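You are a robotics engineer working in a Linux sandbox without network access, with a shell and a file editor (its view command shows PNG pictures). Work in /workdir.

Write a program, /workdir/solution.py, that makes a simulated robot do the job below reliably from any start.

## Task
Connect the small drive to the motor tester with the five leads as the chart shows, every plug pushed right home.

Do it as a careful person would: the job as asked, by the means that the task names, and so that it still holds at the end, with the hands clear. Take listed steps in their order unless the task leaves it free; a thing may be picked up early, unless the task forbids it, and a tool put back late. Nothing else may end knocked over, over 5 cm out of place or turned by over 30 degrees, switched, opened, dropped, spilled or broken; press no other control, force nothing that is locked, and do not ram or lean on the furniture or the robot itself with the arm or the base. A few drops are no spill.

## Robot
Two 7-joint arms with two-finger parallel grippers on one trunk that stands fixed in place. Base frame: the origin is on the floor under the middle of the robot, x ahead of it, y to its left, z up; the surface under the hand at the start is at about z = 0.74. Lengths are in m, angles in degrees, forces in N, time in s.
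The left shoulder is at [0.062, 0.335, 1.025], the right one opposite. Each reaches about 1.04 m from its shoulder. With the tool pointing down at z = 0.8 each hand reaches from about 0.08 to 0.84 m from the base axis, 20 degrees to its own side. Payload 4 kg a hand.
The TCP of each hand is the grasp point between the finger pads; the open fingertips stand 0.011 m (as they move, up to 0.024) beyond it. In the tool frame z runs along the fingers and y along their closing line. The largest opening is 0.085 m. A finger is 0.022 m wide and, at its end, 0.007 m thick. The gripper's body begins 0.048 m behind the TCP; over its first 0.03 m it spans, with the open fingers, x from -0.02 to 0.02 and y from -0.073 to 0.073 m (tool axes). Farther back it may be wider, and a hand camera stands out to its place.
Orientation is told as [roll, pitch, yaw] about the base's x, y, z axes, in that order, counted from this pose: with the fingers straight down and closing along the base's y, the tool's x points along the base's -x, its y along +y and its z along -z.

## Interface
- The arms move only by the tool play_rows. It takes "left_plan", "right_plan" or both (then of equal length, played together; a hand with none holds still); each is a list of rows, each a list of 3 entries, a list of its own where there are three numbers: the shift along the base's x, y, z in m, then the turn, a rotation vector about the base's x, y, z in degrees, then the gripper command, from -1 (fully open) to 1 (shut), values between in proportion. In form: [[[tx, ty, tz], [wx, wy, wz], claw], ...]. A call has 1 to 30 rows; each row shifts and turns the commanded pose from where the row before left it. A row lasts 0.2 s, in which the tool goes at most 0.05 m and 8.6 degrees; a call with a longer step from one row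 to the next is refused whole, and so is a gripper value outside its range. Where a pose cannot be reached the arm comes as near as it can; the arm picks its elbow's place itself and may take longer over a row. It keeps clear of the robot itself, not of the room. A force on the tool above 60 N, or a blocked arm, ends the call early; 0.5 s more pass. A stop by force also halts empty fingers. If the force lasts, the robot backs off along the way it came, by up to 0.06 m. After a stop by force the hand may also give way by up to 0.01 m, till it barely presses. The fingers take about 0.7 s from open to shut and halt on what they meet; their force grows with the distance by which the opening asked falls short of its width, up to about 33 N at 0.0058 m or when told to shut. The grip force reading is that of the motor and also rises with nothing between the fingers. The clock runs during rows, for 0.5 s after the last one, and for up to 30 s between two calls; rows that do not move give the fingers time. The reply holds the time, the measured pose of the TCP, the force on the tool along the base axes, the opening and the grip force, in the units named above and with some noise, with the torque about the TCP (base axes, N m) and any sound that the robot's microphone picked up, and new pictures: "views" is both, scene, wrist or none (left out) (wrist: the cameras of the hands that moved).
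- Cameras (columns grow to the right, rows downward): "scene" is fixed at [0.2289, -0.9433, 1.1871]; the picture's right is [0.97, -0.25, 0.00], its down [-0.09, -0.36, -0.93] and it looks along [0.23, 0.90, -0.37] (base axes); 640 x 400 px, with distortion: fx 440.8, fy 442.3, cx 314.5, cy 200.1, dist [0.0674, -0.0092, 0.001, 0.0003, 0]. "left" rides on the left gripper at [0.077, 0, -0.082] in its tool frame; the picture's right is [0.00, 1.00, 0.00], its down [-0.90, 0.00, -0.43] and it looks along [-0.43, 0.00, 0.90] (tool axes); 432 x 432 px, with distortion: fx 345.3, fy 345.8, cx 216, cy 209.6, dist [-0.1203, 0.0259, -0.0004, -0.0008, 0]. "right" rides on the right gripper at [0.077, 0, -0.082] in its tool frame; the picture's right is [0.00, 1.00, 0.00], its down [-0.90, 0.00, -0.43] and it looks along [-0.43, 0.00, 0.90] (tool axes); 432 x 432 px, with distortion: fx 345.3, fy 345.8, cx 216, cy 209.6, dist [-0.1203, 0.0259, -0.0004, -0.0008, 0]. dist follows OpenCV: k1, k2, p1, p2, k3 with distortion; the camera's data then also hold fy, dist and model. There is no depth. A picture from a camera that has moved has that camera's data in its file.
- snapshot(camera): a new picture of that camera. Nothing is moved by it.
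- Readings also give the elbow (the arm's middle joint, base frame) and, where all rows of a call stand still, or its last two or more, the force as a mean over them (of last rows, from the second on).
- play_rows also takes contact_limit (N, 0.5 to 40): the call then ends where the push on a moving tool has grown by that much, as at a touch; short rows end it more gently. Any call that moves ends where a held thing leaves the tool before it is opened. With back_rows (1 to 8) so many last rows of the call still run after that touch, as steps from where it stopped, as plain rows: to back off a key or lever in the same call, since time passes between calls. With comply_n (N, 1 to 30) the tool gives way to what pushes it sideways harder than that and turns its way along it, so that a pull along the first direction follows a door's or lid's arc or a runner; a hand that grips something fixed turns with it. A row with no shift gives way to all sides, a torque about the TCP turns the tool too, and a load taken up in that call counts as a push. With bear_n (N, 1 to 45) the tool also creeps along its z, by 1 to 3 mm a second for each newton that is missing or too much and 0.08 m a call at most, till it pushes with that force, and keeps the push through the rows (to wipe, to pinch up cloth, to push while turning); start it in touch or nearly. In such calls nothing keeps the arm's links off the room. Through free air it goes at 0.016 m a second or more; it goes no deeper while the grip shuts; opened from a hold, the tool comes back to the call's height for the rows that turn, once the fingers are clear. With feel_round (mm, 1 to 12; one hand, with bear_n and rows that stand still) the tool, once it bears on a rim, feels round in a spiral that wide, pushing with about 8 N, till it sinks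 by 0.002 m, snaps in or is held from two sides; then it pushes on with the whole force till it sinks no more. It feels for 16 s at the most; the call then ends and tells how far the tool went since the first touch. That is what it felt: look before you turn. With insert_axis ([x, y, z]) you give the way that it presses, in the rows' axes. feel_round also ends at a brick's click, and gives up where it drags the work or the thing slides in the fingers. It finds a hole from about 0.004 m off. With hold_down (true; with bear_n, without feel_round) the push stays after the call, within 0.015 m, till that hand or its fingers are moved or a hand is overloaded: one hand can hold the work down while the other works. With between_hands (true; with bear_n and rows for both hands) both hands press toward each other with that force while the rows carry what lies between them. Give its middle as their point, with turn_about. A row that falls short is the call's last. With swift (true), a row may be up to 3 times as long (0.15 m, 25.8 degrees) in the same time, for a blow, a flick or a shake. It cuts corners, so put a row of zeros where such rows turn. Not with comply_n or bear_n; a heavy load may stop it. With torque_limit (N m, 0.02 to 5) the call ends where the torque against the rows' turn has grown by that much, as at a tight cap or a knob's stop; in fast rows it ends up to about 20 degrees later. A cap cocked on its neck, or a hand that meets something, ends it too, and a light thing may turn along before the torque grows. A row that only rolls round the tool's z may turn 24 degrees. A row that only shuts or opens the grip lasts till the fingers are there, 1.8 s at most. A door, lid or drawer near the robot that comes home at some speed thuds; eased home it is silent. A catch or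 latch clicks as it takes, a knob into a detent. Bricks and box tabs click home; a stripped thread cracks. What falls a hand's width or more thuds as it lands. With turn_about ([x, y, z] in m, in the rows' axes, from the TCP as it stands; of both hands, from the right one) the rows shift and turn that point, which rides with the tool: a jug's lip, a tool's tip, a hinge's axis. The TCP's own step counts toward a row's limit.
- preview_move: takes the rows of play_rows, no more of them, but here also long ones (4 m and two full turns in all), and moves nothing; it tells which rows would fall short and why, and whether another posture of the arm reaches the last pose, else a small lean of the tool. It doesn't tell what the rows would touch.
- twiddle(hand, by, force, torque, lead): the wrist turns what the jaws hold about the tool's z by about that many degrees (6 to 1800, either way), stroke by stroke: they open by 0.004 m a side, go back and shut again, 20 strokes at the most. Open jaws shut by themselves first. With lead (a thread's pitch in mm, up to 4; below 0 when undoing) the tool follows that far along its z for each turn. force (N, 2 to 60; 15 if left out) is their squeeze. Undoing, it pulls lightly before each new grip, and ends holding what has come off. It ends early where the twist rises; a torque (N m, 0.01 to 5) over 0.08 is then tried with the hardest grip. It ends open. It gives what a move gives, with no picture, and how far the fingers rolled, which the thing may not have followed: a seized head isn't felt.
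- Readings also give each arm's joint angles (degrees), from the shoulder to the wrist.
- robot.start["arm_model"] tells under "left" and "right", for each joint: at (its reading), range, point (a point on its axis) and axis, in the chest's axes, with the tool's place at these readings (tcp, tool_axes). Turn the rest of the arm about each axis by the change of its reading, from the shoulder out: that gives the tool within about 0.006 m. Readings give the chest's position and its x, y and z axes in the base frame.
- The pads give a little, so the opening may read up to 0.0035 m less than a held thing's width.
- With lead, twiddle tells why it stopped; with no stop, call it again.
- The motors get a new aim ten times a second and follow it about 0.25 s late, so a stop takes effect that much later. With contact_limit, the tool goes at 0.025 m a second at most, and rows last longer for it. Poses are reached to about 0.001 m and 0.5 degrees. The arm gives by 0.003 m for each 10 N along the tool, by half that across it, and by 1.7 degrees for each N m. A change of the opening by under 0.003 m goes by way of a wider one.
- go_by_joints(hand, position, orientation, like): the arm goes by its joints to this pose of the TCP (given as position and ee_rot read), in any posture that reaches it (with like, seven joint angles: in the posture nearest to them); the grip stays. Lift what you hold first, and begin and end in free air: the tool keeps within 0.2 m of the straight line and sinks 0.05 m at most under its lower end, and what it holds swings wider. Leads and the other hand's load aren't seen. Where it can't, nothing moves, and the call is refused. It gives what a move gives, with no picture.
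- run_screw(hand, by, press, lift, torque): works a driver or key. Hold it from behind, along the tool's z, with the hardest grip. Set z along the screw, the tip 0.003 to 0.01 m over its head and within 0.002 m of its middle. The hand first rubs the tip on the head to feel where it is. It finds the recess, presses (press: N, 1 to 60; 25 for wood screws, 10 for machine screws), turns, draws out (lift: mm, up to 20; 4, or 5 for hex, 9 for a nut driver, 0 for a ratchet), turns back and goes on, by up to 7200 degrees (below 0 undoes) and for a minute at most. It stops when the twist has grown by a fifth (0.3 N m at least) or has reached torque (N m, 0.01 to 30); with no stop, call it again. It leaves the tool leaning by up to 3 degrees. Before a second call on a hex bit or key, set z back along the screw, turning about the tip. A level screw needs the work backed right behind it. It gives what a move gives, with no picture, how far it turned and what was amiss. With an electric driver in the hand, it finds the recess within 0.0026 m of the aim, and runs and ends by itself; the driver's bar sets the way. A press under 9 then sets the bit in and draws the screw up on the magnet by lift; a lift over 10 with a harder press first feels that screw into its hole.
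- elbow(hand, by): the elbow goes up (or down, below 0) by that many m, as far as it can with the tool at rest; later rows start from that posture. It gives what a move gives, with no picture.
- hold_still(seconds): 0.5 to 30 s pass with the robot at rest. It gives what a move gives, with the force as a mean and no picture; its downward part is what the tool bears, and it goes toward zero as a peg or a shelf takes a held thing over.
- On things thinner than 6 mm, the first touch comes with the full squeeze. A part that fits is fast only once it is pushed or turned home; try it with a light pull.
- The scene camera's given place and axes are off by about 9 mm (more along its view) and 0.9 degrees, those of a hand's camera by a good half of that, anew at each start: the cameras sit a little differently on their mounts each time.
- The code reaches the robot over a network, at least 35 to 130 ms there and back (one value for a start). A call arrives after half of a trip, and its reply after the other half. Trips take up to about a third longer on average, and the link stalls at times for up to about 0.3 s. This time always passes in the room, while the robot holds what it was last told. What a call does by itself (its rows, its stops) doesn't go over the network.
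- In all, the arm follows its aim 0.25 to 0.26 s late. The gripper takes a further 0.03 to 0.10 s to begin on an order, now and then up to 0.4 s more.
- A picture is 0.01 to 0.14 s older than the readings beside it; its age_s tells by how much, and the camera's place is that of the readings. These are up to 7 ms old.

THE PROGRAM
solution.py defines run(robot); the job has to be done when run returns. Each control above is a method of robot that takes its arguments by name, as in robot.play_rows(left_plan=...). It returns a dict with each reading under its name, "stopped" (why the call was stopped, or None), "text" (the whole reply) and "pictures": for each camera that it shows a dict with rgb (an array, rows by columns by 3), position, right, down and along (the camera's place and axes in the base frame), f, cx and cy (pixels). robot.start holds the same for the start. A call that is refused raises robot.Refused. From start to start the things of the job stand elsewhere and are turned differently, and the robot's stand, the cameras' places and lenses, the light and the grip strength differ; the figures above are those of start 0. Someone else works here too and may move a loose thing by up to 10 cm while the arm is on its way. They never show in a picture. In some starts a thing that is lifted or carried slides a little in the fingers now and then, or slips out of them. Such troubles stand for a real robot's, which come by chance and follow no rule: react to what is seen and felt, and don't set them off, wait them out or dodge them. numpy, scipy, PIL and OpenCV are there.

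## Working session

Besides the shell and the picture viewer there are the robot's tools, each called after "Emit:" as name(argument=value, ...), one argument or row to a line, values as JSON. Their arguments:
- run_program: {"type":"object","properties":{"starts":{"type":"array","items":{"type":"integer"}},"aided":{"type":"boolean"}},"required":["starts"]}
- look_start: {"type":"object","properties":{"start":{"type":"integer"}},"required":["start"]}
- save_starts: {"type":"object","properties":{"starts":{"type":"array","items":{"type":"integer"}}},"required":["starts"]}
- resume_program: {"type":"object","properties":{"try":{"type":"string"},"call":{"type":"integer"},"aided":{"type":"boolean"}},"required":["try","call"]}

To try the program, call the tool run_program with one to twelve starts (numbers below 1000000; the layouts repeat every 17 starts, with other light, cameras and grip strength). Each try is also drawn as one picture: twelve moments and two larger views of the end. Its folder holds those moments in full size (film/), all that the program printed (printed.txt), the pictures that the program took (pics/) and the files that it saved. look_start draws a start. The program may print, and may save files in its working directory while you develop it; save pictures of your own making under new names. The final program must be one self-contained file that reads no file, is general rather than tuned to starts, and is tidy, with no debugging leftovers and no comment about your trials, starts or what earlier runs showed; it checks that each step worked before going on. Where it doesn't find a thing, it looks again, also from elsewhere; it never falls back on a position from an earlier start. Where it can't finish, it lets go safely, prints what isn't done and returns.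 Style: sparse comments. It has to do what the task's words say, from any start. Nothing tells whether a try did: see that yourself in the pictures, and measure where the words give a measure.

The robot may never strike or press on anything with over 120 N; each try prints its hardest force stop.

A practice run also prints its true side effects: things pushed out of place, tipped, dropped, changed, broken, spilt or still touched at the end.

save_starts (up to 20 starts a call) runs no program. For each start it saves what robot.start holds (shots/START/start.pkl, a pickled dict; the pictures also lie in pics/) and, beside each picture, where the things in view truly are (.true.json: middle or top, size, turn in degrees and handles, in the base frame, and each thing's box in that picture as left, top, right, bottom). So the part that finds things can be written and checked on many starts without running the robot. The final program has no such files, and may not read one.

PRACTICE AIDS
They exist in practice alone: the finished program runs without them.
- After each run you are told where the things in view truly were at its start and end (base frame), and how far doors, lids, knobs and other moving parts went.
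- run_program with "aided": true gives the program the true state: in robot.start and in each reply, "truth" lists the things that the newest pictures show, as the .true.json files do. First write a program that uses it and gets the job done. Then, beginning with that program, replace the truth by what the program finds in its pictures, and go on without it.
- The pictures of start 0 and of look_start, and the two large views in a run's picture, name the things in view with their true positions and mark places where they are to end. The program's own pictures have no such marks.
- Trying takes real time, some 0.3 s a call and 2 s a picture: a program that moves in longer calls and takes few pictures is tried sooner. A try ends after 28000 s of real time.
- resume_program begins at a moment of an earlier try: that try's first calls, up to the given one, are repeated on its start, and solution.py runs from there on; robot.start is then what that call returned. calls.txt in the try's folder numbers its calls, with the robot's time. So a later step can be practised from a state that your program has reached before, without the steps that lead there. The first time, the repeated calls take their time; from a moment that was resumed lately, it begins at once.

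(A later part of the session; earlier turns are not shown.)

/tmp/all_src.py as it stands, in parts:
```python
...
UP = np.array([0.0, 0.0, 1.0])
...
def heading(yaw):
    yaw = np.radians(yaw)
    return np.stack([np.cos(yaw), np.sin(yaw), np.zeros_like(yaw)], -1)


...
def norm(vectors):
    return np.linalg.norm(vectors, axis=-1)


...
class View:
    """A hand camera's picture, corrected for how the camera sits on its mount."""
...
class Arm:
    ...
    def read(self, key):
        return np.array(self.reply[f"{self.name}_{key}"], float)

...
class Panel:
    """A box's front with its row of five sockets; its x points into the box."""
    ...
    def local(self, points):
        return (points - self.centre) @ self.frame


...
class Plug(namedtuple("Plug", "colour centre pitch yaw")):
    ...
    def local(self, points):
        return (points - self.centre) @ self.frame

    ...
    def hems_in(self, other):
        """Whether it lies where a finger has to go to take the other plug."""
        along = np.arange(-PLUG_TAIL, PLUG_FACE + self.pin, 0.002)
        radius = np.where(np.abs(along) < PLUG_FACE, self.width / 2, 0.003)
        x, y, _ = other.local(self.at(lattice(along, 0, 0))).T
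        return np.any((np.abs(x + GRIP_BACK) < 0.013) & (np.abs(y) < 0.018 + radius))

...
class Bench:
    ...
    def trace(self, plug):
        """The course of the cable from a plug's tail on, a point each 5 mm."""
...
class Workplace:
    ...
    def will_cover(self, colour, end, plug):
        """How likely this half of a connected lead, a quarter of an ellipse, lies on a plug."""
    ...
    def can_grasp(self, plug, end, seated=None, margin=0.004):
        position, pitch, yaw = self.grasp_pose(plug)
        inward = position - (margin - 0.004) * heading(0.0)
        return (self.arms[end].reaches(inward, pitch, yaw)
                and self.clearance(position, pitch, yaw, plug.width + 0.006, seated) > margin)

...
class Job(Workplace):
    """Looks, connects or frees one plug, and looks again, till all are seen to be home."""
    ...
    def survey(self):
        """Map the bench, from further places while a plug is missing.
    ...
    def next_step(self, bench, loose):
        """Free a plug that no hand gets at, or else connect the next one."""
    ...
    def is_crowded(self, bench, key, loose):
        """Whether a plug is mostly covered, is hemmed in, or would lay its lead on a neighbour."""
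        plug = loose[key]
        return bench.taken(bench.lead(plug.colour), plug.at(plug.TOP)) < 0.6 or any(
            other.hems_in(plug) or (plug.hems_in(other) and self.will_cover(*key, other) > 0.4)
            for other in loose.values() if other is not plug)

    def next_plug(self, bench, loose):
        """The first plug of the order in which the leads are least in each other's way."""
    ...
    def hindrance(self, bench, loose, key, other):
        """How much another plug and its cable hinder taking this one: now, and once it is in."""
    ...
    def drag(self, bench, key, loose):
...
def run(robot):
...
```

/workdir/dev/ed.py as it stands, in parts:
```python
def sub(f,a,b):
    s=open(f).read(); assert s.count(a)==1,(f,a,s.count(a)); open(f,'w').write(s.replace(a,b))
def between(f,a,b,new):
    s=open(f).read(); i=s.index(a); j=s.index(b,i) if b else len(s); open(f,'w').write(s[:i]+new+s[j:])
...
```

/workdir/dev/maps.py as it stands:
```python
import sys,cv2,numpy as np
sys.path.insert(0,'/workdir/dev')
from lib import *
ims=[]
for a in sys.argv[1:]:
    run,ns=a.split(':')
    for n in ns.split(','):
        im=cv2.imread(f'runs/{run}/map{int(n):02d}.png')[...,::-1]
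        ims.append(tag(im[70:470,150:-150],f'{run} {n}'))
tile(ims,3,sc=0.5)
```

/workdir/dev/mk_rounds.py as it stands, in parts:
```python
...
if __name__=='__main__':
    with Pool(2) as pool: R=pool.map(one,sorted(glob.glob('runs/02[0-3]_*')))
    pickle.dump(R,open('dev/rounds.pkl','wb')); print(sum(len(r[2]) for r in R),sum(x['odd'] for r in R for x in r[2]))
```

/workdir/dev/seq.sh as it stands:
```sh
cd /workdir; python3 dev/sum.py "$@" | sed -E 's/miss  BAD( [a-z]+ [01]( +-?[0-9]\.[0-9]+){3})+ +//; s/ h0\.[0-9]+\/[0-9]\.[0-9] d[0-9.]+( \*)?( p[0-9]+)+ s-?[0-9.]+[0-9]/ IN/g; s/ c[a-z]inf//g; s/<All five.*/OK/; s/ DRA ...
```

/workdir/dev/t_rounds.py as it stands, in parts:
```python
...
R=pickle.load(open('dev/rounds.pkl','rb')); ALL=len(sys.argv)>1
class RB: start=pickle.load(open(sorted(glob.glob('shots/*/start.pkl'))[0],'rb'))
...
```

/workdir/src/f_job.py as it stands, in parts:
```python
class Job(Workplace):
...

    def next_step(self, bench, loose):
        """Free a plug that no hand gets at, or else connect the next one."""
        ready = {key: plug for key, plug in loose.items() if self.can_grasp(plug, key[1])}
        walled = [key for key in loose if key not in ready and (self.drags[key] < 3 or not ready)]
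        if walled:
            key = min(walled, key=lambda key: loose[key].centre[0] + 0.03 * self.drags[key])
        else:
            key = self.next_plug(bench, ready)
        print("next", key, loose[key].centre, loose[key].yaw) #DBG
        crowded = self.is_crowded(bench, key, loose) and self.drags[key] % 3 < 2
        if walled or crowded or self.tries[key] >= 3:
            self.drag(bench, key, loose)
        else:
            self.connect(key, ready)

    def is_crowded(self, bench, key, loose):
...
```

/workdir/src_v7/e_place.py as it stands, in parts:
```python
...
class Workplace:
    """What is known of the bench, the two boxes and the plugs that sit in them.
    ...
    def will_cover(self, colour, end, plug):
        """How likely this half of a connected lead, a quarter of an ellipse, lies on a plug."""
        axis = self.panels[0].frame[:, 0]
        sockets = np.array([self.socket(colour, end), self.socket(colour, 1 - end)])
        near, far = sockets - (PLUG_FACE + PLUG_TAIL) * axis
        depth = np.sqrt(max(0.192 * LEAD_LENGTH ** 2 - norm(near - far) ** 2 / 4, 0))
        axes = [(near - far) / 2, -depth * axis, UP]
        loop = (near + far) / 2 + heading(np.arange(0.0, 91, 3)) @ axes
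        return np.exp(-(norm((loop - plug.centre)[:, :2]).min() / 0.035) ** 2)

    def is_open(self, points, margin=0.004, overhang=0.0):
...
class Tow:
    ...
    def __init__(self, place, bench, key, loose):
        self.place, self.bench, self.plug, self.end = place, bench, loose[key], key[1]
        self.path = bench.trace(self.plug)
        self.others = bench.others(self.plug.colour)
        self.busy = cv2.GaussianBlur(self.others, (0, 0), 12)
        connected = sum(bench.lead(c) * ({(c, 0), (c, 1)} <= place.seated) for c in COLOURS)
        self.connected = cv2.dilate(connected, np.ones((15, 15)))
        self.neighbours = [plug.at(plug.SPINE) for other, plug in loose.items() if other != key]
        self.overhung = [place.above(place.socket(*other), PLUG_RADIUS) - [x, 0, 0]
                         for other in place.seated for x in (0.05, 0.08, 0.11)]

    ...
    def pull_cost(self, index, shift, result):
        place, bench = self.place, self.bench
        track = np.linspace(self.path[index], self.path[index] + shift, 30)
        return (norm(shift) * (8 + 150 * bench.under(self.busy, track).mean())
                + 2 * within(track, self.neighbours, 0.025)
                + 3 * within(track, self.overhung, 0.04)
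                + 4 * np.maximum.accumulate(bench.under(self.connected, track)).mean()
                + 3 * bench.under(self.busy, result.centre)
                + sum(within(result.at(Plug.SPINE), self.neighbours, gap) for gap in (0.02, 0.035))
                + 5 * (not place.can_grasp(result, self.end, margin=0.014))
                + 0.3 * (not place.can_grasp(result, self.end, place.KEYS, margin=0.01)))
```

Emit:
run_program(
  starts=[2010,2003,2004,208,225,144,145,146,159,165],
  aided=true,
)

```text
start 2010: the program ran to its end; ended at 1333 s after 499 calls; force stops 0; side effects: none; picture: runs/028_start2010/film.png
truly, at the start (base frame, m): blue lead middle [0.24, 0.005, 0.743]; blue plug middle [0.234, 0.287, 0.747], turned 1.0 degrees; blue plug middle [0.245, -0.277, 0.747], turned -179.0 degrees; white lead middle [0.31, 0.163, 0.743]; white plug middle [0.3, 0.442, 0.747], turned 2.0 degrees; white plug middle [0.32, -0.117, 0.747], turned -178.0 degrees; red lead middle [0.44, -0.051, 0.743]; red plug middle [0.465, 0.229, 0.747], turned -5.0 degrees; red plug middle [0.419, -0.331, 0.747], turned 176.0 degrees; green lead middle [0.449, -0.043, 0.744]; green plug middle [0.403, 0.235, 0.747], turned 7.0 degrees; green plug middle [0.49, -0.321, 0.747], turned -175.0 degrees; yellow lead middle [0.38, 0.09, 0.743]; yellow plug middle [0.389, 0.371, 0.747], turned -2.0 degrees; yellow plug middle [0.371, -0.192, 0.747], turned 178.0 degrees; wiring chart middle [0.793, 0.05, 0.963], turned -90.0 degrees
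truly, at the end (base frame, m): blue lead middle [0.399, 0.088, 0.791]; blue plug middle [0.496, 0.2, 0.796], turned -89.0 degrees; blue plug middle [0.496, -0.055, 0.796], turned -90.0 degrees; white lead middle [0.365, -0.039, 0.767]; white plug middle [0.493, 0.11, 0.796], turned -90.0 degrees; white plug middle [0.494, -0.19, 0.796], turned -90.0 degrees; red lead middle [0.403, 0.074, 0.776]; red plug middle [0.495, 0.29, 0.796], turned -92.0 degrees; red plug middle [0.496, -0.1, 0.796], turned -91.0 degrees; green lead middle [0.38, 0.007, 0.768]; green plug middle [0.496, 0.155, 0.796], turned -90.0 degrees; green plug middle [0.496, -0.01, 0.796], turned -90.0 degrees; yellow lead middle [0.411, 0.05, 0.772]; yellow plug middle [0.496, 0.245, 0.796], turned -90.0 degrees; yellow plug middle [0.496, -0.145, 0.796], turned -90.0 degrees
All five leads are connected as the chart shows, and every plug is home.

start 2003: the program ran to its end; ended at 688 s after 269 calls; force stops 0; side effects: none; picture: runs/028_start2003/film.png
truly, at the start (base frame, m): blue lead middle [0.284, 0.023, 0.743]; blue plug middle [0.27, 0.304, 0.747], turned 3.0 degrees; blue plug middle [0.298, -0.259, 0.747], turned -177.0 degrees; white lead middle [0.424, -0.055, 0.744]; white plug middle [0.469, 0.22, 0.748], turned -15.0 degrees; white plug middle [0.387, -0.332, 0.747], turned 172.0 degrees; red lead middle [0.39, 0.107, 0.743]; red plug middle [0.392, 0.389, 0.747], turned 0.0 degrees; red plug middle [0.388, -0.175, 0.747], turned 180.0 degrees; green lead middle [0.545, -0.118, 0.743]; green plug middle [0.548, 0.164, 0.747], turned -1.0 degrees; green plug middle [0.542, -0.4, 0.747], turned 179.0 degrees; yellow lead middle [0.458, 0.02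, 0.743]; yellow plug middle [0.451, 0.301, 0.747], turned -6.0 degrees; yellow plug middle [0.466, -0.262, 0.747], turned -179.0 degrees; wiring chart middle [0.843, 0.0, 0.963], turned -90.0 degrees
truly, at the end (base frame, m): blue lead middle [0.409, 0.025, 0.771]; blue plug middle [0.546, 0.15, 0.796], turned -90.0 degrees; blue plug middle [0.546, -0.105, 0.796], turned -90.0 degrees; white lead middle [0.42, -0.075, 0.765]; white plug middle [0.543, 0.06, 0.796], turned -90.0 degrees; white plug middle [0.543, -0.24, 0.796], turned -90.0 degrees; red lead middle [0.436, 0.041, 0.77]; red plug middle [0.546, 0.24, 0.796], turned -90.0 degrees; red plug middle [0.546, -0.15, 0.796], turned -90.0 degrees; green lead middle [0.428, -0.031, 0.77]; green plug middle [0.546, 0.105, 0.796], turned 90.0 degrees; green plug middle [0.546, -0.06, 0.796], turned -90.0 degrees; yellow lead middle [0.442, 0.0, 0.765]; yellow plug middle [0.546, 0.195, 0.796], turned -90.0 degrees; yellow plug middle [0.546, -0.195, 0.796], turned -90.0 degrees
All five leads are connected as the chart shows, and every plug is home.

start 2004: the program ran to its end; ended at 751 s after 295 calls; force stops 0; side effects: none; picture: runs/028_start2004/film.png
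truly, at the start (base frame, m): blue lead middle [0.474, -0.011, 0.744]; blue plug middle [0.426, 0.266, 0.747], turned 10.0 degrees; blue plug middle [0.519, -0.289, 0.748], turned -175.0 degrees; white lead middle [0.54, -0.066, 0.743]; white plug middle [0.596, 0.206, 0.747], turned -10.0 degrees; white plug middle [0.47, -0.335, 0.747], turned 168.0 degrees; red lead middle [0.505, -0.009, 0.745]; red plug middle [0.487, 0.271, 0.747], turned 4.0 degrees; red plug middle [0.562, -0.283, 0.747], turned -159.0 degrees; green lead middle [0.556, -0.112, 0.75]; green plug middle [0.566, 0.158, 0.748], turned 14.0 degrees; green plug middle [0.551, -0.377, 0.749], turned -151.0 degrees; yellow lead middle [0.637, -0.063, 0.743]; yellow plug middle [0.64, 0.219, 0.747], turned -1.0 degrees; yellow plug middle [0.633, -0.345, 0.747], turned 179.0 degrees
truly, at the end (base frame, m): blue lead middle [0.509, -0.074, 0.766]; blue plug middle [0.646, 0.05, 0.796], turned -90.0 degrees; blue plug middle [0.646, -0.205, 0.796], turned -90.0 degrees; white lead middle [0.532, -0.167, 0.763]; white plug middle [0.643, -0.04, 0.796], turned -90.0 degrees; white plug middle [0.644, -0.34, 0.796], turned -90.0 degrees; red lead middle [0.536, -0.055, 0.769]; red plug middle [0.646, 0.14, 0.796], turned -90.0 degrees; red plug middle [0.646, -0.25, 0.796], turned -90.0 degrees; green lead middle [0.505, -0.109, 0.768]; green plug middle [0.646, 0.005, 0.796], turned -91.0 degrees; green plug middle [0.646, -0.16, 0.796], turned -90.0 degrees; yellow lead middle [0.541, -0.103, 0.765]; yellow plug middle [0.646, 0.095, 0.796], turned -115.0 degrees; yellow plug middle [0.646, -0.294, 0.796], turned -90.0 degrees
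All five leads are connected as the chart shows, and every plug is home.

start 208: the program ran to its end; ended at 923 s after 344 calls; force stops 0; side effects: none; picture: runs/028_start208/film.png
truly, at the start (base frame, m): blue lead middle [0.24, 0.005, 0.743]; blue plug middle [0.234, 0.287, 0.747], turned 1.0 degrees; blue plug middle [0.245, -0.277, 0.747], turned -179.0 degrees; white lead middle [0.31, 0.163, 0.743]; white plug middle [0.3, 0.442, 0.747], turned 2.0 degrees; white plug middle [0.32, -0.117, 0.747], turned -178.0 degrees; red lead middle [0.44, -0.051, 0.743]; red plug middle [0.465, 0.229, 0.747], turned -5.0 degrees; red plug middle [0.419, -0.331, 0.747], turned 176.0 degrees; green lead middle [0.449, -0.043, 0.744]; green plug middle [0.403, 0.235, 0.747], turned 7.0 degrees; green plug middle [0.49, -0.321, 0.747], turned -175.0 degrees; yellow lead middle [0.38, 0.09, 0.743]; yellow plug middle [0.389, 0.371, 0.747], turned -2.0 degrees; yellow plug middle [0.371, -0.192, 0.747], turned 178.0 degrees; wiring chart middle [0.793, 0.05, 0.963], turned -90.0 degrees
truly, at the end (base frame, m): blue lead middle [0.361, 0.063, 0.766]; blue plug middle [0.496, 0.2, 0.796], turned -90.0 degrees; blue plug middle [0.496, -0.055, 0.796], turned -90.0 degrees; white lead middle [0.366, -0.034, 0.768]; white plug middle [0.493, 0.11, 0.796], turned -90.0 degrees; white plug middle [0.493, -0.19, 0.796], turned -90.0 degrees; red lead middle [0.394, 0.081, 0.774]; red plug middle [0.496, 0.29, 0.796], turned 91.0 degrees; red plug middle [0.496, -0.099, 0.796], turned -91.0 degrees; green lead middle [0.369, 0.066, 0.765]; green plug middle [0.496, 0.155, 0.796], turned -90.0 degrees; green plug middle [0.496, -0.01, 0.796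], turned -90.0 degrees; yellow lead middle [0.394, 0.052, 0.766]; yellow plug middle [0.496, 0.245, 0.796], turned -90.0 degrees; yellow plug middle [0.496, -0.145, 0.796], turned -90.0 degrees
All five leads are connected as the chart shows, and every plug is home.

start 225: the program ran to its end; ended at 864 s after 324 calls; force stops 0; side effects: none; picture: runs/028_start225/film.png
truly, at the start (base frame, m): blue lead middle [0.24, 0.005, 0.743]; blue plug middle [0.245, -0.277, 0.747], turned -179.0 degrees; white lead middle [0.31, 0.163, 0.743]; white plug middle [0.32, -0.117, 0.747], turned -178.0 degrees; red lead middle [0.44, -0.052, 0.743]; red plug middle [0.465, 0.229, 0.747], turned -5.0 degrees; red plug middle [0.419, -0.332, 0.747], turned 176.0 degrees; green lead middle [0.449, -0.043, 0.744]; green plug middle [0.403, 0.235, 0.747], turned 7.0 degrees; green plug middle [0.49, -0.322, 0.747], turned -175.0 degrees; yellow lead middle [0.38, 0.089, 0.743]; yellow plug middle [0.389, 0.371, 0.747], turned -2.0 degrees; yellow plug middle [0.371, -0.192, 0.747], turned 178.0 degrees; wiring chart middle [0.793, 0.05, 0.963], turned -90.0 degrees
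truly, at the end (base frame, m): blue lead middle [0.365, 0.046, 0.768]; blue plug middle [0.496, 0.2, 0.796], turned -90.0 degrees; blue plug middle [0.496, -0.055, 0.796], turned -90.0 degrees; white lead middle [0.37, -0.02, 0.768]; white plug middle [0.493, 0.11, 0.796], turned -90.0 degrees; white plug middle [0.493, -0.19, 0.796], turned -91.0 degrees; red lead middle [0.392, 0.087, 0.769]; red plug middle [0.496, 0.29, 0.796], turned 90.0 degrees; red plug middle [0.496, -0.1, 0.796], turned -90.0 degrees; green lead middle [0.385, 0.022, 0.772]; green plug middle [0.496, 0.155, 0.796], turned 90.0 degrees; green plug middle [0.496, -0.01, 0.796], turned -90.0 degrees; yellow lead middle [0.39, 0.049, 0.772]; yellow plug middle [0.496, 0.245, 0.796], turned -90.0 degrees; yellow plug middle [0.496, -0.145, 0.796], turned -90.0 degrees
All five leads are connected as the chart shows, and every plug is home.

start 144: the program ran to its end; ended at 699 s after 272 calls; force stops 0; side effects: none; picture: runs/028_start144/film.png
truly, at the start (base frame, m): blue lead middle [0.403, 0.049, 0.743]; blue plug middle [0.403, 0.331, 0.747], turned 0.0 degrees; blue plug middle [0.403, -0.233, 0.747], turned -180.0 degrees; white lead middle [0.445, -0.076, 0.743]; white plug middle [0.443, 0.203, 0.747], turned 0.0 degrees; white plug middle [0.447, -0.356, 0.747], turned -180.0 degrees; red lead middle [0.498, 0.036, 0.743]; red plug middle [0.509, 0.318, 0.747], turned -2.0 degrees; red plug middle [0.488, -0.246, 0.747], turned 178.0 degrees; green lead middle [0.621, 0.053, 0.744]; green plug middle [0.629, 0.333, 0.747], turned -12.0 degrees; green plug middle [0.625, -0.228, 0.747], turned 177.0 degrees; yellow lead middle [0.632, 0.128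, 0.745]; yellow plug middle [0.701, 0.399, 0.747], turned -24.0 degrees; yellow plug middle [0.58, -0.148, 0.748], turned 164.0 degrees
truly, at the end (base frame, m): blue lead middle [0.508, 0.029, 0.769]; blue plug middle [0.646, 0.15, 0.796], turned -90.0 degrees; blue plug middle [0.646, -0.105, 0.796], turned -90.0 degrees; white lead middle [0.517, -0.088, 0.767]; white plug middle [0.643, 0.06, 0.796], turned -90.0 degrees; white plug middle [0.644, -0.24, 0.796], turned -90.0 degrees; red lead middle [0.537, 0.039, 0.776]; red plug middle [0.646, 0.24, 0.796], turned -90.0 degrees; red plug middle [0.646, -0.15, 0.796], turned -90.0 degrees; green lead middle [0.528, 0.034, 0.771]; green plug middle [0.646, 0.105, 0.796], turned -90.0 degrees; green plug middle [0.646, -0.06, 0.796], turned -90.0 degrees; yellow lead middle [0.538, 0.003, 0.77]; yellow plug middle [0.646, 0.195, 0.796], turned -90.0 degrees; yellow plug middle [0.646, -0.195, 0.796], turned 89.0 degrees
All five leads are connected as the chart shows, and every plug is home.

start 145: the program ran to its end; ended at 666 s after 261 calls; force stops 0; side effects: none; picture: runs/028_start145/film.png
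truly, at the start (base frame, m): blue lead middle [0.351, -0.096, 0.743]; blue plug middle [0.353, 0.186, 0.747], turned 0.0 degrees; blue plug middle [0.35, -0.378, 0.747], turned 180.0 degrees; white lead middle [0.407, -0.143, 0.743]; white plug middle [0.402, 0.137, 0.747], turned 1.0 degrees; white plug middle [0.412, -0.422, 0.747], turned -179.0 degrees; red lead middle [0.452, -0.037, 0.743]; red plug middle [0.481, 0.244, 0.747], turned -6.0 degrees; red plug middle [0.424, -0.317, 0.747], turned 174.0 degrees; green lead middle [0.49, -0.185, 0.743]; green plug middle [0.49, 0.097, 0.747], turned 0.0 degrees; green plug middle [0.489, -0.467, 0.747], turned 180.0 degrees; yellow lead middle [0.593, -0.113, 0.743]; yellow plug middle [0.587, 0.169, 0.747], turned 1.0 degrees; yellow plug middle [0.598, -0.395, 0.747], turned -179.0 degrees; wiring chart middle [0.893, -0.15, 0.963], turned -90.0 degrees
truly, at the end (base frame, m): blue lead middle [0.458, -0.12, 0.77]; blue plug middle [0.596, 0.0, 0.796], turned -90.0 degrees; blue plug middle [0.596, -0.255, 0.796], turned -90.0 degrees; white lead middle [0.464, -0.237, 0.772]; white plug middle [0.593, -0.09, 0.796], turned -90.0 degrees; white plug middle [0.594, -0.39, 0.796], turned -90.0 degrees; red lead middle [0.49, -0.105, 0.768]; red plug middle [0.596, 0.09, 0.796], turned -90.0 degrees; red plug middle [0.596, -0.3, 0.796], turned -90.0 degrees; green lead middle [0.457, -0.152, 0.768]; green plug middle [0.596, -0.045, 0.796], turned 151.0 degrees; green plug middle [0.596, -0.21, 0.796], turned -90.0 degrees; yellow lead middle [0.491, -0.149, 0.766]; yellow plug middle [0.596, 0.045, 0.796], turned -90.0 degrees; yellow plug middle [0.596, -0.345, 0.796], turned -90.0 degrees
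All five leads are connected as the chart shows, and every plug is home.

start 146: the program ran to its end; ended at 645 s after 261 calls; force stops 0; side effects: none; picture: runs/028_start146/film.png
truly, at the start (base frame, m): blue lead middle [0.336, 0.074, 0.745]; blue plug middle [0.343, 0.356, 0.747], turned 0.0 degrees; blue plug middle [0.335, -0.207, 0.747], turned -171.0 degrees; white lead middle [0.36, -0.037, 0.743]; white plug middle [0.325, 0.235, 0.747], turned -4.0 degrees; white plug middle [0.399, -0.311, 0.747], turned -173.0 degrees; red lead middle [0.44, 0.1, 0.743]; red plug middle [0.425, 0.382, 0.747], turned 3.0 degrees; red plug middle [0.456, -0.181, 0.747], turned -177.0 degrees; green lead middle [0.502, 0.063, 0.743]; green plug middle [0.495, 0.345, 0.747], turned 1.0 degrees; green plug middle [0.508, -0.219, 0.747], turned -179.0 degrees; yellow lead middle [0.565, 0.098, 0.743]; yellow plug middle [0.56, 0.38, 0.747], turned 1.0 degrees; yellow plug middle [0.571, -0.184, 0.747], turned -179.0 degrees
truly, at the end (base frame, m): blue lead middle [0.457, 0.029, 0.771]; blue plug middle [0.596, 0.15, 0.796], turned -90.0 degrees; blue plug middle [0.596, -0.105, 0.796], turned -90.0 degrees; white lead middle [0.464, -0.087, 0.773]; white plug middle [0.593, 0.06, 0.796], turned -90.0 degrees; white plug middle [0.593, -0.24, 0.796], turned -90.0 degrees; red lead middle [0.491, 0.046, 0.767]; red plug middle [0.596, 0.24, 0.796], turned -90.0 degrees; red plug middle [0.596, -0.15, 0.796], turned -90.0 degrees; green lead middle [0.452, 0.023, 0.765]; green plug middle [0.596, 0.105, 0.796], turned -90.0 degrees; green plug middle [0.596, -0.06, 0.796], turned -90.0 degrees; yellow lead middle [0.493, -0.001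, 0.765]; yellow plug middle [0.596, 0.195, 0.796], turned -90.0 degrees; yellow plug middle [0.596, -0.195, 0.796], turned -90.0 degrees
All five leads are connected as the chart shows, and every plug is home.

start 159: the program ran to its end; ended at 807 s after 300 calls; force stops 0; side effects: none; picture: runs/028_start159/film.png
truly, at the start (base frame, m): blue lead middle [0.334, 0.004, 0.743]; blue plug middle [0.322, 0.286, 0.747], turned 2.0 degrees; blue plug middle [0.346, -0.278, 0.747], turned -178.0 degrees; white lead middle [0.542, -0.092, 0.744]; white plug middle [0.585, 0.181, 0.747], turned 3.0 degrees; white plug middle [0.469, -0.36, 0.747], turned 169.0 degrees; red lead middle [0.514, 0.133, 0.746]; red plug middle [0.508, 0.412, 0.747], turned -5.0 degrees; red plug middle [0.574, -0.142, 0.748], turned -170.0 degrees; green lead middle [0.517, 0.081, 0.743]; green plug middle [0.584, 0.352, 0.747], turned -8.0 degrees; green plug middle [0.483, -0.191, 0.747], turned -170.0 degrees; yellow lead middle [0.52, 0.071, 0.747]; yellow plug middle [0.484, 0.35, 0.747], turned 5.0 degrees; yellow plug middle [0.554, -0.205, 0.748], turned 176.0 degrees
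truly, at the end (base frame, m): blue lead middle [0.458, 0.078, 0.77]; blue plug middle [0.596, 0.2, 0.796], turned -90.0 degrees; blue plug middle [0.596, -0.055, 0.796], turned -90.0 degrees; white lead middle [0.468, -0.039, 0.764]; white plug middle [0.593, 0.11, 0.796], turned -89.0 degrees; white plug middle [0.594, -0.19, 0.796], turned -90.0 degrees; red lead middle [0.494, 0.097, 0.765]; red plug middle [0.596, 0.29, 0.796], turned -90.0 degrees; red plug middle [0.596, -0.1, 0.796], turned -90.0 degrees; green lead middle [0.451, 0.07, 0.766]; green plug middle [0.596, 0.155, 0.796], turned -90.0 degrees; green plug middle [0.596, -0.01, 0.796], turned -90.0 degrees; yellow lead middle [0.488, 0.05, 0.774]; yellow plug middle [0.596, 0.245, 0.796], turned -90.0 degrees; yellow plug middle [0.596, -0.145, 0.796], turned -90.0 degrees
All five leads are connected as the chart shows, and every plug is home.

start 165: the program ran to its end; ended at 739 s after 278 calls; force stops 0; side effects: none; picture: runs/028_start165/film.png
truly, at the start (base frame, m): blue lead middle [0.321, -0.05, 0.743]; blue plug middle [0.324, 0.232, 0.747], turned -1.0 degrees; blue plug middle [0.318, -0.332, 0.747], turned 179.0 degrees; white lead middle [0.344, -0.131, 0.743]; white plug middle [0.352, 0.148, 0.747], turned -2.0 degrees; white plug middle [0.336, -0.41, 0.747], turned 178.0 degrees; red lead middle [0.392, 0.051, 0.743]; red plug middle [0.392, 0.333, 0.747], turned 0.0 degrees; red plug middle [0.393, -0.231, 0.747], turned -180.0 degrees; green lead middle [0.487, -0.063, 0.743]; green plug middle [0.443, 0.214, 0.747], turned 10.0 degrees; green plug middle [0.546, -0.337, 0.747], turned -173.0 degrees; yellow lead middle [0.536, 0.054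, 0.744]; yellow plug middle [0.59, 0.331, 0.747], turned -12.0 degrees; yellow plug middle [0.462, -0.217, 0.748], turned 160.0 degrees; wiring chart middle [0.843, -0.05, 0.963], turned -90.0 degrees
truly, at the end (base frame, m): blue lead middle [0.409, -0.025, 0.77]; blue plug middle [0.546, 0.1, 0.796], turned -90.0 degrees; blue plug middle [0.546, -0.155, 0.796], turned -90.0 degrees; white lead middle [0.417, -0.138, 0.765]; white plug middle [0.543, 0.01, 0.796], turned -90.0 degrees; white plug middle [0.544, -0.29, 0.796], turned -90.0 degrees; red lead middle [0.444, -0.01, 0.765]; red plug middle [0.546, 0.19, 0.796], turned -90.0 degrees; red plug middle [0.546, -0.2, 0.796], turned -90.0 degrees; green lead middle [0.462, -0.069, 0.766]; green plug middle [0.546, 0.055, 0.796], turned 90.0 degrees; green plug middle [0.546, -0.11, 0.796], turned -90.0 degrees; yellow lead middle [0.446, -0.04, 0.77]; yellow plug middle [0.546, 0.145, 0.796], turned -90.0 degrees; yellow plug middle [0.546, -0.245, 0.796], turned -90.0 degrees
All five leads are connected as the chart shows, and every plug is home.
```

```bash
cd /workdir; cp -r src src_v8; for r in runs/028*; do sh dev/seq.sh $r; done | grep -v '^$' | cut -c1-1300; grep -h "blocked\|snag" runs/028*/moves.txt | cut -c1-220; grep "contact_limit': 10}" runs/028*/moves.txt | grep -i stop | cut -c1-260
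```

```text
== runs/028_start144 | 1 yellow1~0.7 | 2 green1~1.0 | 3 green0~1.0 | 4 yellow0 REACH IN | 5 yellow1 w0.08/0.00 IN | 6 green0 IN | 7 green1 IN | 8 red1 IN | 9 red0 IN | 10 white0 IN | 11 white1 IN | 12 blue0 IN | 13 blue1 IN.......... OK | 
== runs/028_start145 | 1 yellow0~1.0 | 2 yellow1~1.3 | 3 green1 IN | 4 green0 w0.17/0.00 IN | 5 yellow0 IN | 6 yellow1 IN | 7 red0 IN | 8 red1 IN | 9 white0 <both True> IN IN | 10 blue0 IN | 11 blue1 IN.......... OK | 
== runs/028_start146 | 1 yellow1~1.6 | 2 green0 IN | 3 green1 h0.69/0.6 d1.7 d13.2 * p3 p8 s-0.6 | 4 yellow0 IN | 5 yellow1 IN | 6 red0 IN | 7 red1 IN | 8 blue0 IN | 9 blue1 IN | 10 white0 IN | 11 white1 IN.......... OK | 
== runs/028_start159 | 1 yellow1~3.9 | 2 red1~0.7 | 3 green0~1.0 | 4 white0~1.1 | 5 red0 IN | 6 white0~0.8 | 7 red1 IN | 8 white0~0.8 | 9 white0 w0.24/0.00 IN | 10 yellow0 IN | 11 yellow1 w0.08/0.00 IN | 12 green0 IN | 13 green1 IN | 14 white1 IN | 15 blue0 IN | 16 blue1 h0.88/4.0 d0.8 d14.1 * p6 p11 s-0.7.... cw0.6.... cw0.7 OK | 
== runs/028_start165 | 1 green1~1.2 | 2 yellow0~7.5 | 3 yellow0~2.1 | 4 yellow0 IN | 5 green0~1.4 | 6 yellow1 IN | 7 green1 IN | 8 green0 w0.05/0.01 IN | 9 red0 IN | 10 red1 IN | 11 white0 IN | 12 white1 IN | 13 blue1 IN | 14 blue0 IN.......... OK | 
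== runs/028_start2003 | 1 blue0~0.7 | 2 green0~2.1 | 3 green1~1.0 | 4 green1 IN | 5 green0 IN | 6 white0 w0.13/0.00 IN | 7 yellow0 IN | 8 yellow1 IN | 9 red0 IN | 10 red1 w0.03/0.00 IN | 11 white1 IN | 12 blue1 IN | 13 blue0 IN.......... OK | 
== runs/028_start2004 | 3 white0~2.9 | 4 yellow1~1.2 | 5 yellow0~3.5 | 6 green1 IN | 7 green0~2.7 | 8 green0 w0.18/0.00 IN | 9 red1 IN | 10 yellow1 IN | 11 yellow0 w0.15/0.00 h0.80/10.6 d6.6 * p7 s-1.5 | 12 white0 w0.10/0.00 <both True> IN IN | 13 red0 IN | 14 blue0 IN | 15 blue1~1.8 | 16 blue1 w0.27/0.00 IN.......... OK | 
== runs/028_start2010 | 1 blue0~1.0 | 2 blue1~1.0 | 3 red0~3.0 | 4 green1~0.5 | 5 red1 IN | 6 red0 w0.23/0.00 IN | 8 green1 h0.73/2.4 d1.7 d16.2 * p3 p6 p9 s-0.6 | 9 yellow0 IN | 10 yellow1 IN | 11 green0~2.5 | 12 green0~4.2 | 13 green0 <inspect: nothing> | 17 green0 <inspect: nothing> | 18 miss green 0 BAD white 1  0.3201 -0.1292  0.7472 | 19 miss green 0 BAD white 1  0.3201 -0.1292  0.7472 | 20 miss green 0 BAD white 1  0.3201 -0.1292  0.7472 | 21 green0 <inspect: nothing> | 25 green0~3.4 | 26 green0~2.4 | 27 green0~3.2 | 28 green0 <inspect: nothing> | 31 blue1 IN | 32 blue0 w0.09/0.00 IN | 33 green0~6.8 | 34 green0~2.8 | 35 green0 <inspect: nothing> | 38 green0 w0.22/0.40 <ahead 0.015> h0.58/6.4 d0.1 d2.4 h0.58/6.7 d-0.5 d1.8 h0.59/2.6 d-0. | 39 green0 w0.14/0.01 IN | 40 white0 w0.15/0.00 <both True> h0.87/5.6 d2.3 d11.0 * p2 p7 s-0.8 IN.......... OK | 
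== runs/028_start208 | 1 blue0~1.2 | 2 blue1~1.0 | 3 red0~2.9 | 4 green1~0.5 | 5 red1 IN | 6 green0 w0.14/0.00 IN | 7 green1 IN | 8 red0 w0.27/0.13 | 9 red0~0.7 | 10 red0 <hooked> <ahead 0.065> <pick failed -0.0642 0.0041 0.0215 0.767> | 11 red0 <hooked> <ahead 0.065> <pick failed -0.0638 0.0036 0.0213 0.7675> | 12 blue1 IN | 13 blue0 w0.03/0.00 IN | 14 red0~0.8 | 15 red0 IN | 16 yellow0 IN | 17 yellow1 IN | 18 white0 <both True> h0.85/3.7 d2.3 * d13.0 p5 p11 s-0.7 h0.71/3.6 d1.1 d8.1 * p6 p10 s0. | 
== runs/028_start225 | 1 blue0~1.2 | 2 blue1~1.2 | 3 red0~3.0 | 4 red1 IN | 5 red0 w0.02/0.00 IN | 6 yellow0 IN | 7 yellow1 IN | 10 white0 <both True> IN IN | 11 blue0 REACH IN | 12 green0~6.4 | 13 green0 <inspect: nothing> | 16 green0~2.6 | 17 blue1 IN | 18 green1 IN | 19 green0 IN.......... OK | 
```

```bash
cd /workdir && python3 dev/maps.py 028_start2010:3,4,5,6,7,11,12,13,14,18,26,27,28,33,34,35 028_start225:4,5,6,12,13; grep "order\|drag (" runs/028_start2010/moves.txt | head -22 | cut -c1-160
```

```text
>>> drag ('blue', 0) [0.2361 0.2818 0.7472] cost 0.9599350209755357 [0.2403 0.2378 0.7688] 10 0.07122318269836522 [ 0.05   -0.0866  0.    ]
>>> drag ('blue', 1) [ 0.2581 -0.3202  0.7472] cost 0.9500470221042634 [ 0.2504 -0.2779  0.7688] 10 0.07122318269836522 [0.0966 0.0259 0.    ]
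>>> drag ('red', 0) [0.4661 0.2238 0.7472] cost 3.0244819581508637 [0.4626 0.1799 0.7692] 0 0.07122318269836522 [-0.0707 -0.0707  0.    ]
>>> drag ('green', 1) [ 0.4951 -0.3392  0.7472] cost 0.47125832799705675 [ 0.4886 -0.2953  0.7689] -8 0.07122318269836522 [-0.0386  0.0104  0.    ]
>>> order red1 red0 green1 green0 yellow0 yellow1 white0 white1 blue1 blue0 4.45
>>> order red0 yellow1 green1 green0 yellow0 white0 white1 blue1 blue0 6.16
>>> order green1 green0 yellow0 yellow1 white0 white1 blue1 blue0 2.09
>>> order yellow0 green0 yellow1 white0 white1 blue1 blue0 3.52
>>> order yellow1 green0 white0 white1 blue1 blue0 1.68
>>> order green0 white0 white1 blue1 blue0 1.21
>>> drag ('green', 0) [0.3821 0.1078 0.7472] cost 2.5269741511344908 [ 0.3486 -0.0404  0.7692] 0 0.07122318269836522 [ 0.   -0.04  0.  ]
>>> order green0 white0 white1 blue1 blue0 1.21
>>> drag ('green', 0) [0.3821 0.1138 0.7472] cost 4.19844954452182 [0.3757 0.0603 0.7692] 0 0.07122318269836522 [ 0.0346 -0.02    0.    ]
>>> order green0 white0 white1 blue1 blue0 1.21
>>> order green0 white0 white1 blue1 blue0 2.52
>>> order green0 white0 white1 blue1 blue0 3.11
>>> order green0 white0 white1 blue1 blue0 3.71
>>> drag ('green', 0) [ 0.3471 -0.0442  0.7472] cost 3.3939547349682377 [ 0.3482 -0.1092  0.7692] 0 0.07122318269836522 [ 0.0336 -0.1256  0.    ]
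>>> order green0 white0 white1 blue1 blue0 1.22
>>> drag ('green', 0) [ 0.3501 -0.0502  0.7472] cost 2.4365015472880005 [ 0.3482 -0.131   0.7692] 0 0.07122318269836522 [ 0.   -0.04  0.  ]
>>> order green0 white0 white1 blue1 blue0 2.21
>>> drag ('green', 0) [ 0.3501 -0.0532  0.7472] cost 3.2105263633938828 [ 0.359  -0.1326  0.7692] 0 0.07122318269836522 [ 0.   -0.04  0.  ]
```

View /tmp/a.png

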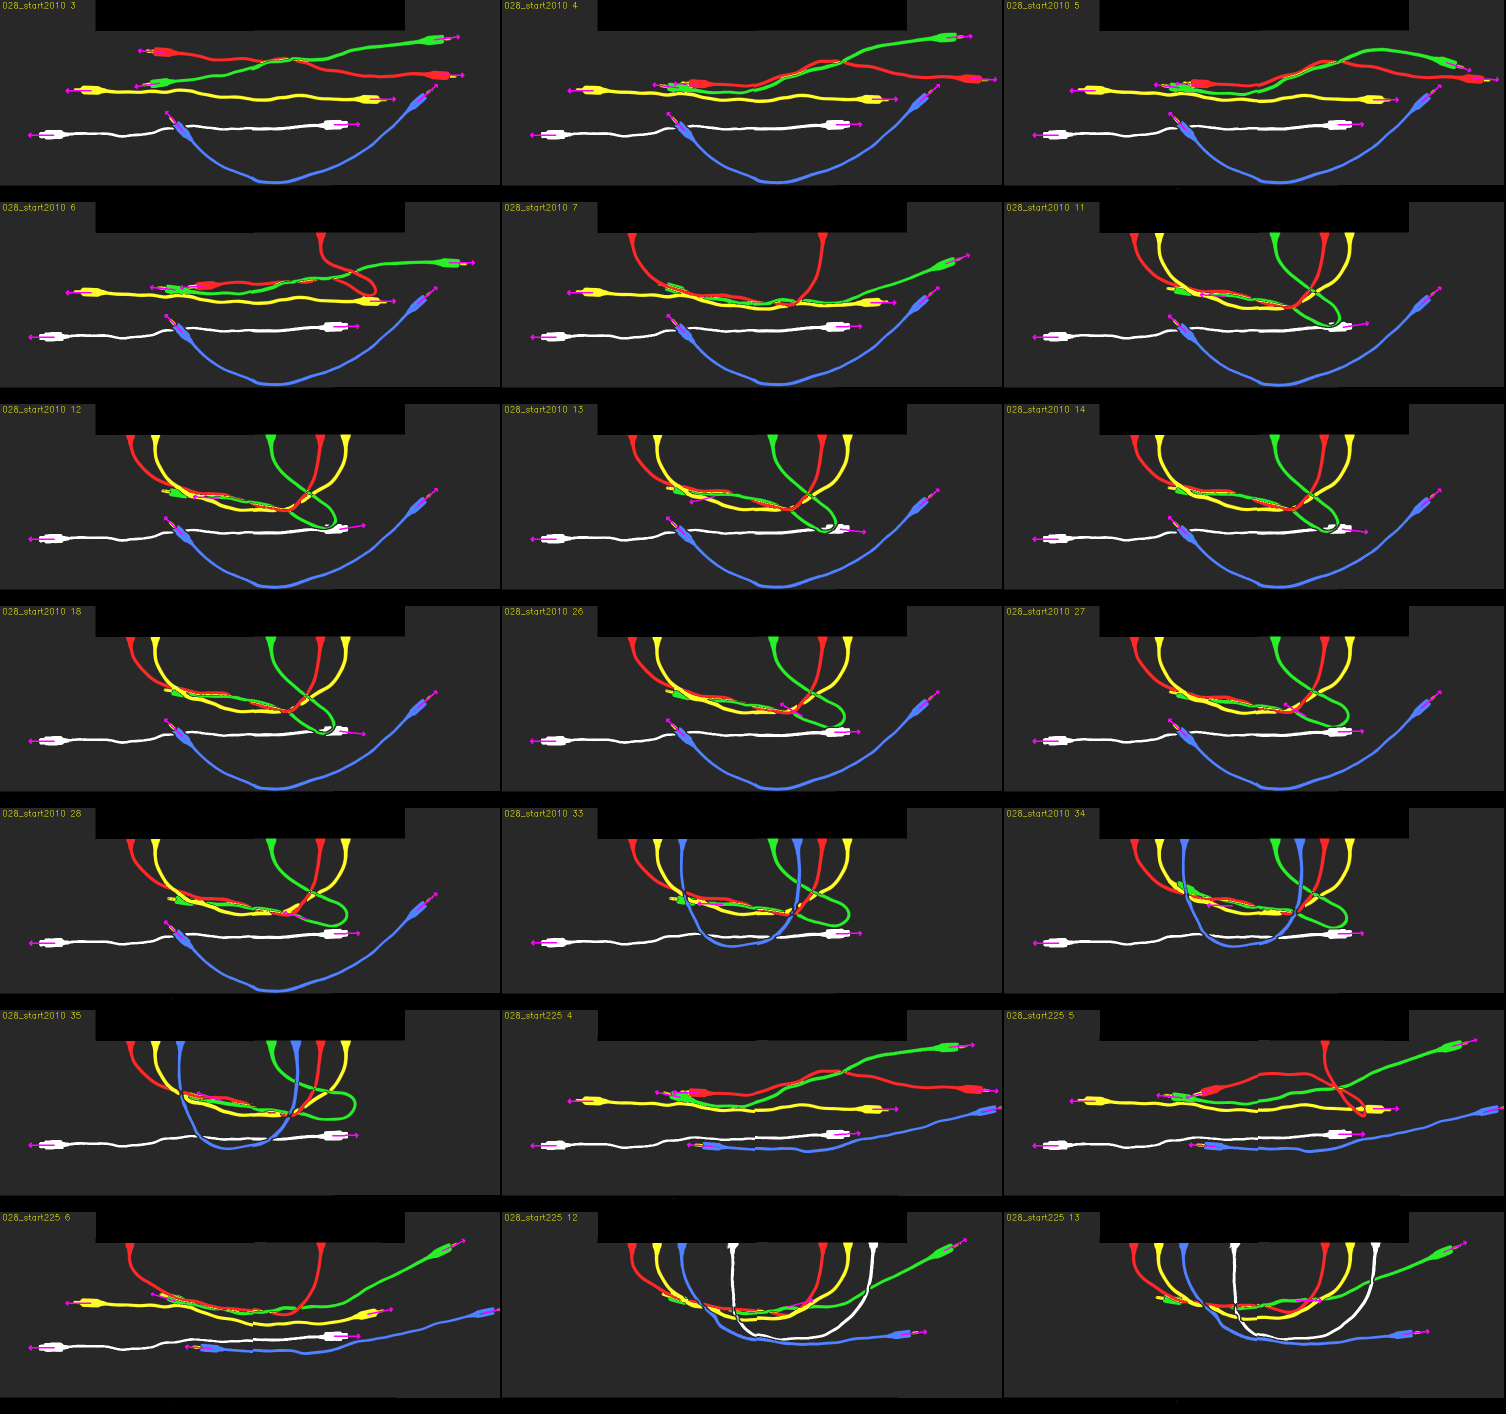

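```bash
cd /workdir && sed -i "s/runs\/02\[0-3\]_\*/runs\/02[0-48]_*/" dev/mk_rounds.py && OMP_NUM_THREADS=1 python3 dev/mk_rounds.py; cat > dev/t_cov.py <<'EOF'
exec(open('/workdir/dev/t_rounds.py').read().split("def one(k)")[0])
_p=print
def print(*a,**k): pass
def one(k):
    cv2.setNumThreads(1); run,P,rounds=R[k]; out=[]
    job=Job(RB); job.panels=[Panel(*p) for p in P]; job.edge=0.314; job.wiring=W
    job.rest=lambda *a,**k:0; job.review_sockets=lambda v:0
    for n,r in enumerate(rounds[:16]):
        V=[[View(dict(p,rgb=cv2.imdecode(p['rgb'],1)),m,t) for p,m,t in ps] for ps in r['views']]
        job.seated=r['seated']; job.n=0
        for e,arm in enumerate(job.arms): arm.view=lambda e=e:V[job.n if job.n<len(V) else 0][e]
        b,loose=job.survey()
        if len(loose)<2 or not all(job.can_grasp(p,k[1]) for k,p in loose.items()): continue
        key=job.next_plug(b,loose); p=loose[key]
        for o,q in loose.items():
            if o!=key and (c:=job.will_cover(*key,q))>0.4:
                h=job.hindrance(b,loose,o,key); g=job.hindrance(b,loose,key,o)
                out.append(f"{run[5:]} L{int(run.split('start')[1])%17} n{n+1} {key[0]}{key[1]} covers {o[0]}{o[1]} {c:.2f} d{norm(p.centre-q.centre):.3f} back{job.will_cover(*o,p):.2f} hems{int(p.hems_in(q))} now{h[0]:.1f} later{g[1]:.1f} crowded {job.is_crowded(b,key,loose)}")
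    return out
if __name__=='__main__':
    with Pool(2) as pool:
        for out in pool.imap(one,[i for i,r in enumerate(R) if r[0][5:8] in ('023','024','028')]):
            for o in out: _p(o,flush=True)
EOF
OMP_NUM_THREADS=1 timeout 500 python3 dev/t_cov.py
```

```text
956 98
023_start123 L4 n6 red0 covers green0 0.87 d0.060 back0.88 hems0 now0.0 later1.8 crowded False
023_start123 L4 n7 yellow0 covers green0 0.93 d0.165 back0.00 hems0 now2.3 later0.0 crowded False
023_start140 L4 n6 red0 covers green0 0.75 d0.039 back0.88 hems1 now5.0 later5.8 crowded True
023_start140 L4 n7 yellow0 covers green0 1.00 d0.168 back0.00 hems0 now3.0 later0.0 crowded False
023_start140 L4 n9 yellow0 covers green0 0.94 d0.168 back0.00 hems0 now3.0 later0.0 crowded False
023_start140 L4 n10 yellow0 covers green0 0.99 d0.165 back0.00 hems0 now3.0 later0.0 crowded False
023_start140 L4 n14 yellow1 covers green0 0.99 d0.185 back0.00 hems0 now2.0 later0.0 crowded False
024_start151 L15 n5 yellow1 covers red1 0.94 d0.101 back0.00 hems0 now1.0 later0.0 crowded False
024_start157 L4 n6 red0 covers green0 1.00 d0.049 back0.97 hems1 now5.0 later1.9 crowded True
024_start157 L4 n7 blue0 covers green0 0.85 d0.142 back1.00 hems0 now0.0 later2.0 crowded False
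024_start174 L4 n6 red0 covers green0 0.99 d0.049 back0.99 hems1 now5.0 later2.0 crowded True
024_start174 L4 n7 blue0 covers green0 0.89 d0.138 back1.00 hems0 now0.0 later2.0 crowded False
024_start191 L4 n5 red0 covers green0 0.97 d0.046 back0.98 hems1 now5.0 later6.0 crowded True
024_start191 L4 n8 red0 covers green0 0.69 d0.026 back0.02 hems1 now5.3 later0.0 crowded True
024_start191 L4 n9 red0 covers green0 0.71 d0.056 back0.79 hems0 now0.0 later1.6 crowded False
028_start2010 L4 n6 green0 covers red0 0.90 d0.061 back0.84 hems0 now1.0 later1.7 crowded False
028_start2010 L4 n8 yellow0 covers green0 0.71 d0.272 back0.00 hems0 now2.0 later0.0 crowded False
028_start208 L4 n6 green0 covers red0 0.96 d0.055 back0.98 hems0 now1.0 later2.0 crowded False
028_start208 L4 n6 green0 covers blue0 0.72 d0.101 back0.91 hems0 now0.0 later1.8 crowded False
028_start225 L4 n5 red0 covers green0 0.81 d0.059 back0.84 hems0 now0.0 later1.7 crowded False
028_start225 L4 n6 yellow0 covers green0 0.95 d0.168 back0.00 hems0 now3.0 later0.0 crowded False
```

```bash
cd /workdir && cat > /tmp/e.py <<'EOF'
exec(open('dev/ed.py').read())
sub(E,'''        """How likely this half of a connected lead, a quarter of an ellipse, lies on a plug."""
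''','''        """How much this half of a connected lead will lie on a plug: 1 across it, 2 along it."""
''')
sub(E,'''        axes = [(near - far) / 2, -depth * axis, UP]
        loop = (near + far) / 2 + heading(np.arange(0.0, 91, 3)) @ axes
        return np.exp(-(norm((loop - plug.centre)[:, :2]).min() / 0.035) ** 2)
''','''        ellipse = heading(np.arange(0.0, 91, 3)) @ [(near - far) / 2, -depth * axis, UP]
        loop = plug.local((near + far) / 2 + ellipse)[:, :2]
        course = np.gradient(loop, axis=0)[norm(loop).argmin()]
        return np.exp(-(norm(loop).min() / 0.035) ** 2) * (1 + (course[0] / norm(course)) ** 2)

    def clash(self, key, plug, loose):
        """How surely this plug or one ahead of it gets covered, whichever goes in first."""
        return max((min(self.will_cover(*key, rival), self.will_cover(*other, plug))
                    for other, rival in loose.items()
                    if rival.colour != plug.colour and plug.local(rival.centre)[0] > 0), default=0)
''')
sub(E,'''        self.path = bench.trace(self.plug)
''','''        self.key, self.loose, self.path = key, loose, bench.trace(self.plug)
''')
sub(E,'''                + 5 * (not place.can_grasp(result''','''                + 2 * place.clash(self.key, result, self.loose)
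                + 5 * (not place.can_grasp(result''')
between(J,'    def next_step','            self.drag(bench, key, loose)','''    def next_step(self, bench, loose):
        """Pull a plug that lies badly to a better place, or else connect the next one."""
        ready = {key: plug for key, plug in loose.items() if self.can_grasp(plug, key[1])}
        walled = [key for key in loose if key not in ready and (self.drags[key] < 3 or not ready)]
        awkward = walled or [key for key, plug in ready.items()
                             if self.drags[key] < 2 and self.clash(key, plug, loose) > 0.7]
        if awkward:
            key = min(awkward, key=lambda key: loose[key].centre[0] + 0.03 * self.drags[key])
            if not walled: print("clash", self.clash(key, loose[key], loose)) #DBG
        else:
            key = self.next_plug(bench, ready)
        print("next", key, loose[key].centre, loose[key].yaw) #DBG
        crowded = self.is_crowded(bench, key, loose) and self.drags[key] % 3 < 2
        if awkward or crowded or self.tries[key] >= 3:
''')
EOF
python3 /tmp/e.py; cat > dev/t_cl.py <<'EOF'
exec(open('/workdir/dev/t_rounds.py').read().split("def one(k)")[0])
import re
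_p=print
def print(*a,**k): pass
new=Workplace.will_cover
ns={}; exec('class X:\n'+re.search(r'    def will_cover.*?\n\n',open('src_v8/e_place.py').read(),re.S)[0],globals(),ns); old=ns['X'].will_cover
def one(k):
    cv2.setNumThreads(1); run,P,rounds=R[k]; out=[]
    job=Job(RB); job.panels=[Panel(*p) for p in P]; job.edge=0.314; job.wiring=W
    job.rest=lambda *a,**k:0; job.review_sockets=lambda v:0
    for n,r in enumerate(rounds[:12]):
        V=[[View(dict(p,rgb=cv2.imdecode(p['rgb'],1)),m,t) for p,m,t in ps] for ps in r['views']]
        job.seated=r['seated']; job.n=0
        for e,arm in enumerate(job.arms): arm.view=lambda e=e:V[job.n if job.n<len(V) else 0][e]
        b,loose=job.survey()
        if len(loose)<2 or not all(job.can_grasp(p,k[1]) for k,p in loose.items()): continue
        Workplace.will_cover=old; k0=job.next_plug(b,loose); Workplace.will_cover=new; k1=job.next_plug(b,loose)
        s=''.join(f' {k[0][0]}{k[1]}:clash{c:.1f}' for k,p in loose.items() if (c:=job.clash(k,p,loose))>0.7)+(f' {k0[0][0]}{k0[1]}->{k1[0][0]}{k1[1]}' if k0!=k1 else '')
        if s: out.append(f'{n+1}{s}')
    return f"{run[5:]} L{int(run.split('start')[1])%17} "+' | '.join(out)
if __name__=='__main__':
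    with Pool(2) as pool:
        for out in pool.imap(one,[i for i,r in enumerate(R) if r[0][5:8] in ('020','023','024','028')]): _p(out,flush=True)
EOF
OMP_NUM_THREADS=1 timeout 570 python3 dev/t_cl.py
```

```text
020_start103 L1 
020_start104 L2 9 r0->w1
020_start105 L3 
020_start106 L4 9 r0:clash0.9 | 10 r0:clash1.0
020_start108 L6 5 r1->g0 | 9 w0->y1
020_start109 L7 9 y1->r0
020_start113 L11 
020_start114 L12 
020_start115 L13 
020_start116 L14 
020_start117 L15 
020_start118 L16 
023_start123 L4 5 r0:clash1.0 | 6 r0:clash0.9 r0->g1 | 7 y0->g1
023_start133 L14 
023_start136 L0 
023_start139 L3 
023_start140 L4 5 r0:clash1.0 b0:clash1.1 | 6 r0:clash0.9 b0:clash1.1 | 7 b0:clash1.1 y0->b1 | 9 y0->g1 | 10 y0->g1
023_start82 L14 
024_start141 L5 
024_start142 L6 
024_start143 L7 
024_start148 L12 
024_start150 L14 
024_start151 L15 5 y1->b0 | 6 r0->g0
024_start152 L16 
024_start156 L3 
024_start157 L4 5 r0:clash0.9 b0:clash1.0 | 6 r0:clash1.0 b0:clash1.0 | 7 b0:clash0.9
024_start168 L15 7 r1->y0
024_start174 L4 5 r0:clash0.9 b0:clash1.0 | 6 r0:clash1.0 b0:clash1.0 | 7 b0:clash1.0
024_start191 L4 4 r0:clash1.0 | 5 r0:clash1.0 | 9 r0:clash1.2 r0->g0
028_start144 L8 5 y1->g1
028_start145 L9 
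028_start146 L10 
028_start159 L6 
028_start165 L12 
028_start2003 L14 7 y0->r0
028_start2004 L15 7 r1->b0
028_start2010 L4 5 r0:clash1.0 | 6 r0:clash0.9 | 8 y0->g0
028_start208 L4 5 r0:clash1.0 b0:clash1.0 | 6 r0:clash1.0 b0:clash1.1
028_start225 L4 4 r0:clash1.0 b0:clash1.2 r1->g1 | 5 r0:clash0.9 b0:clash1.1 r0->g1 | 6 b0:clash1.2 y0->g1 | 7 b0:clash1.2
```

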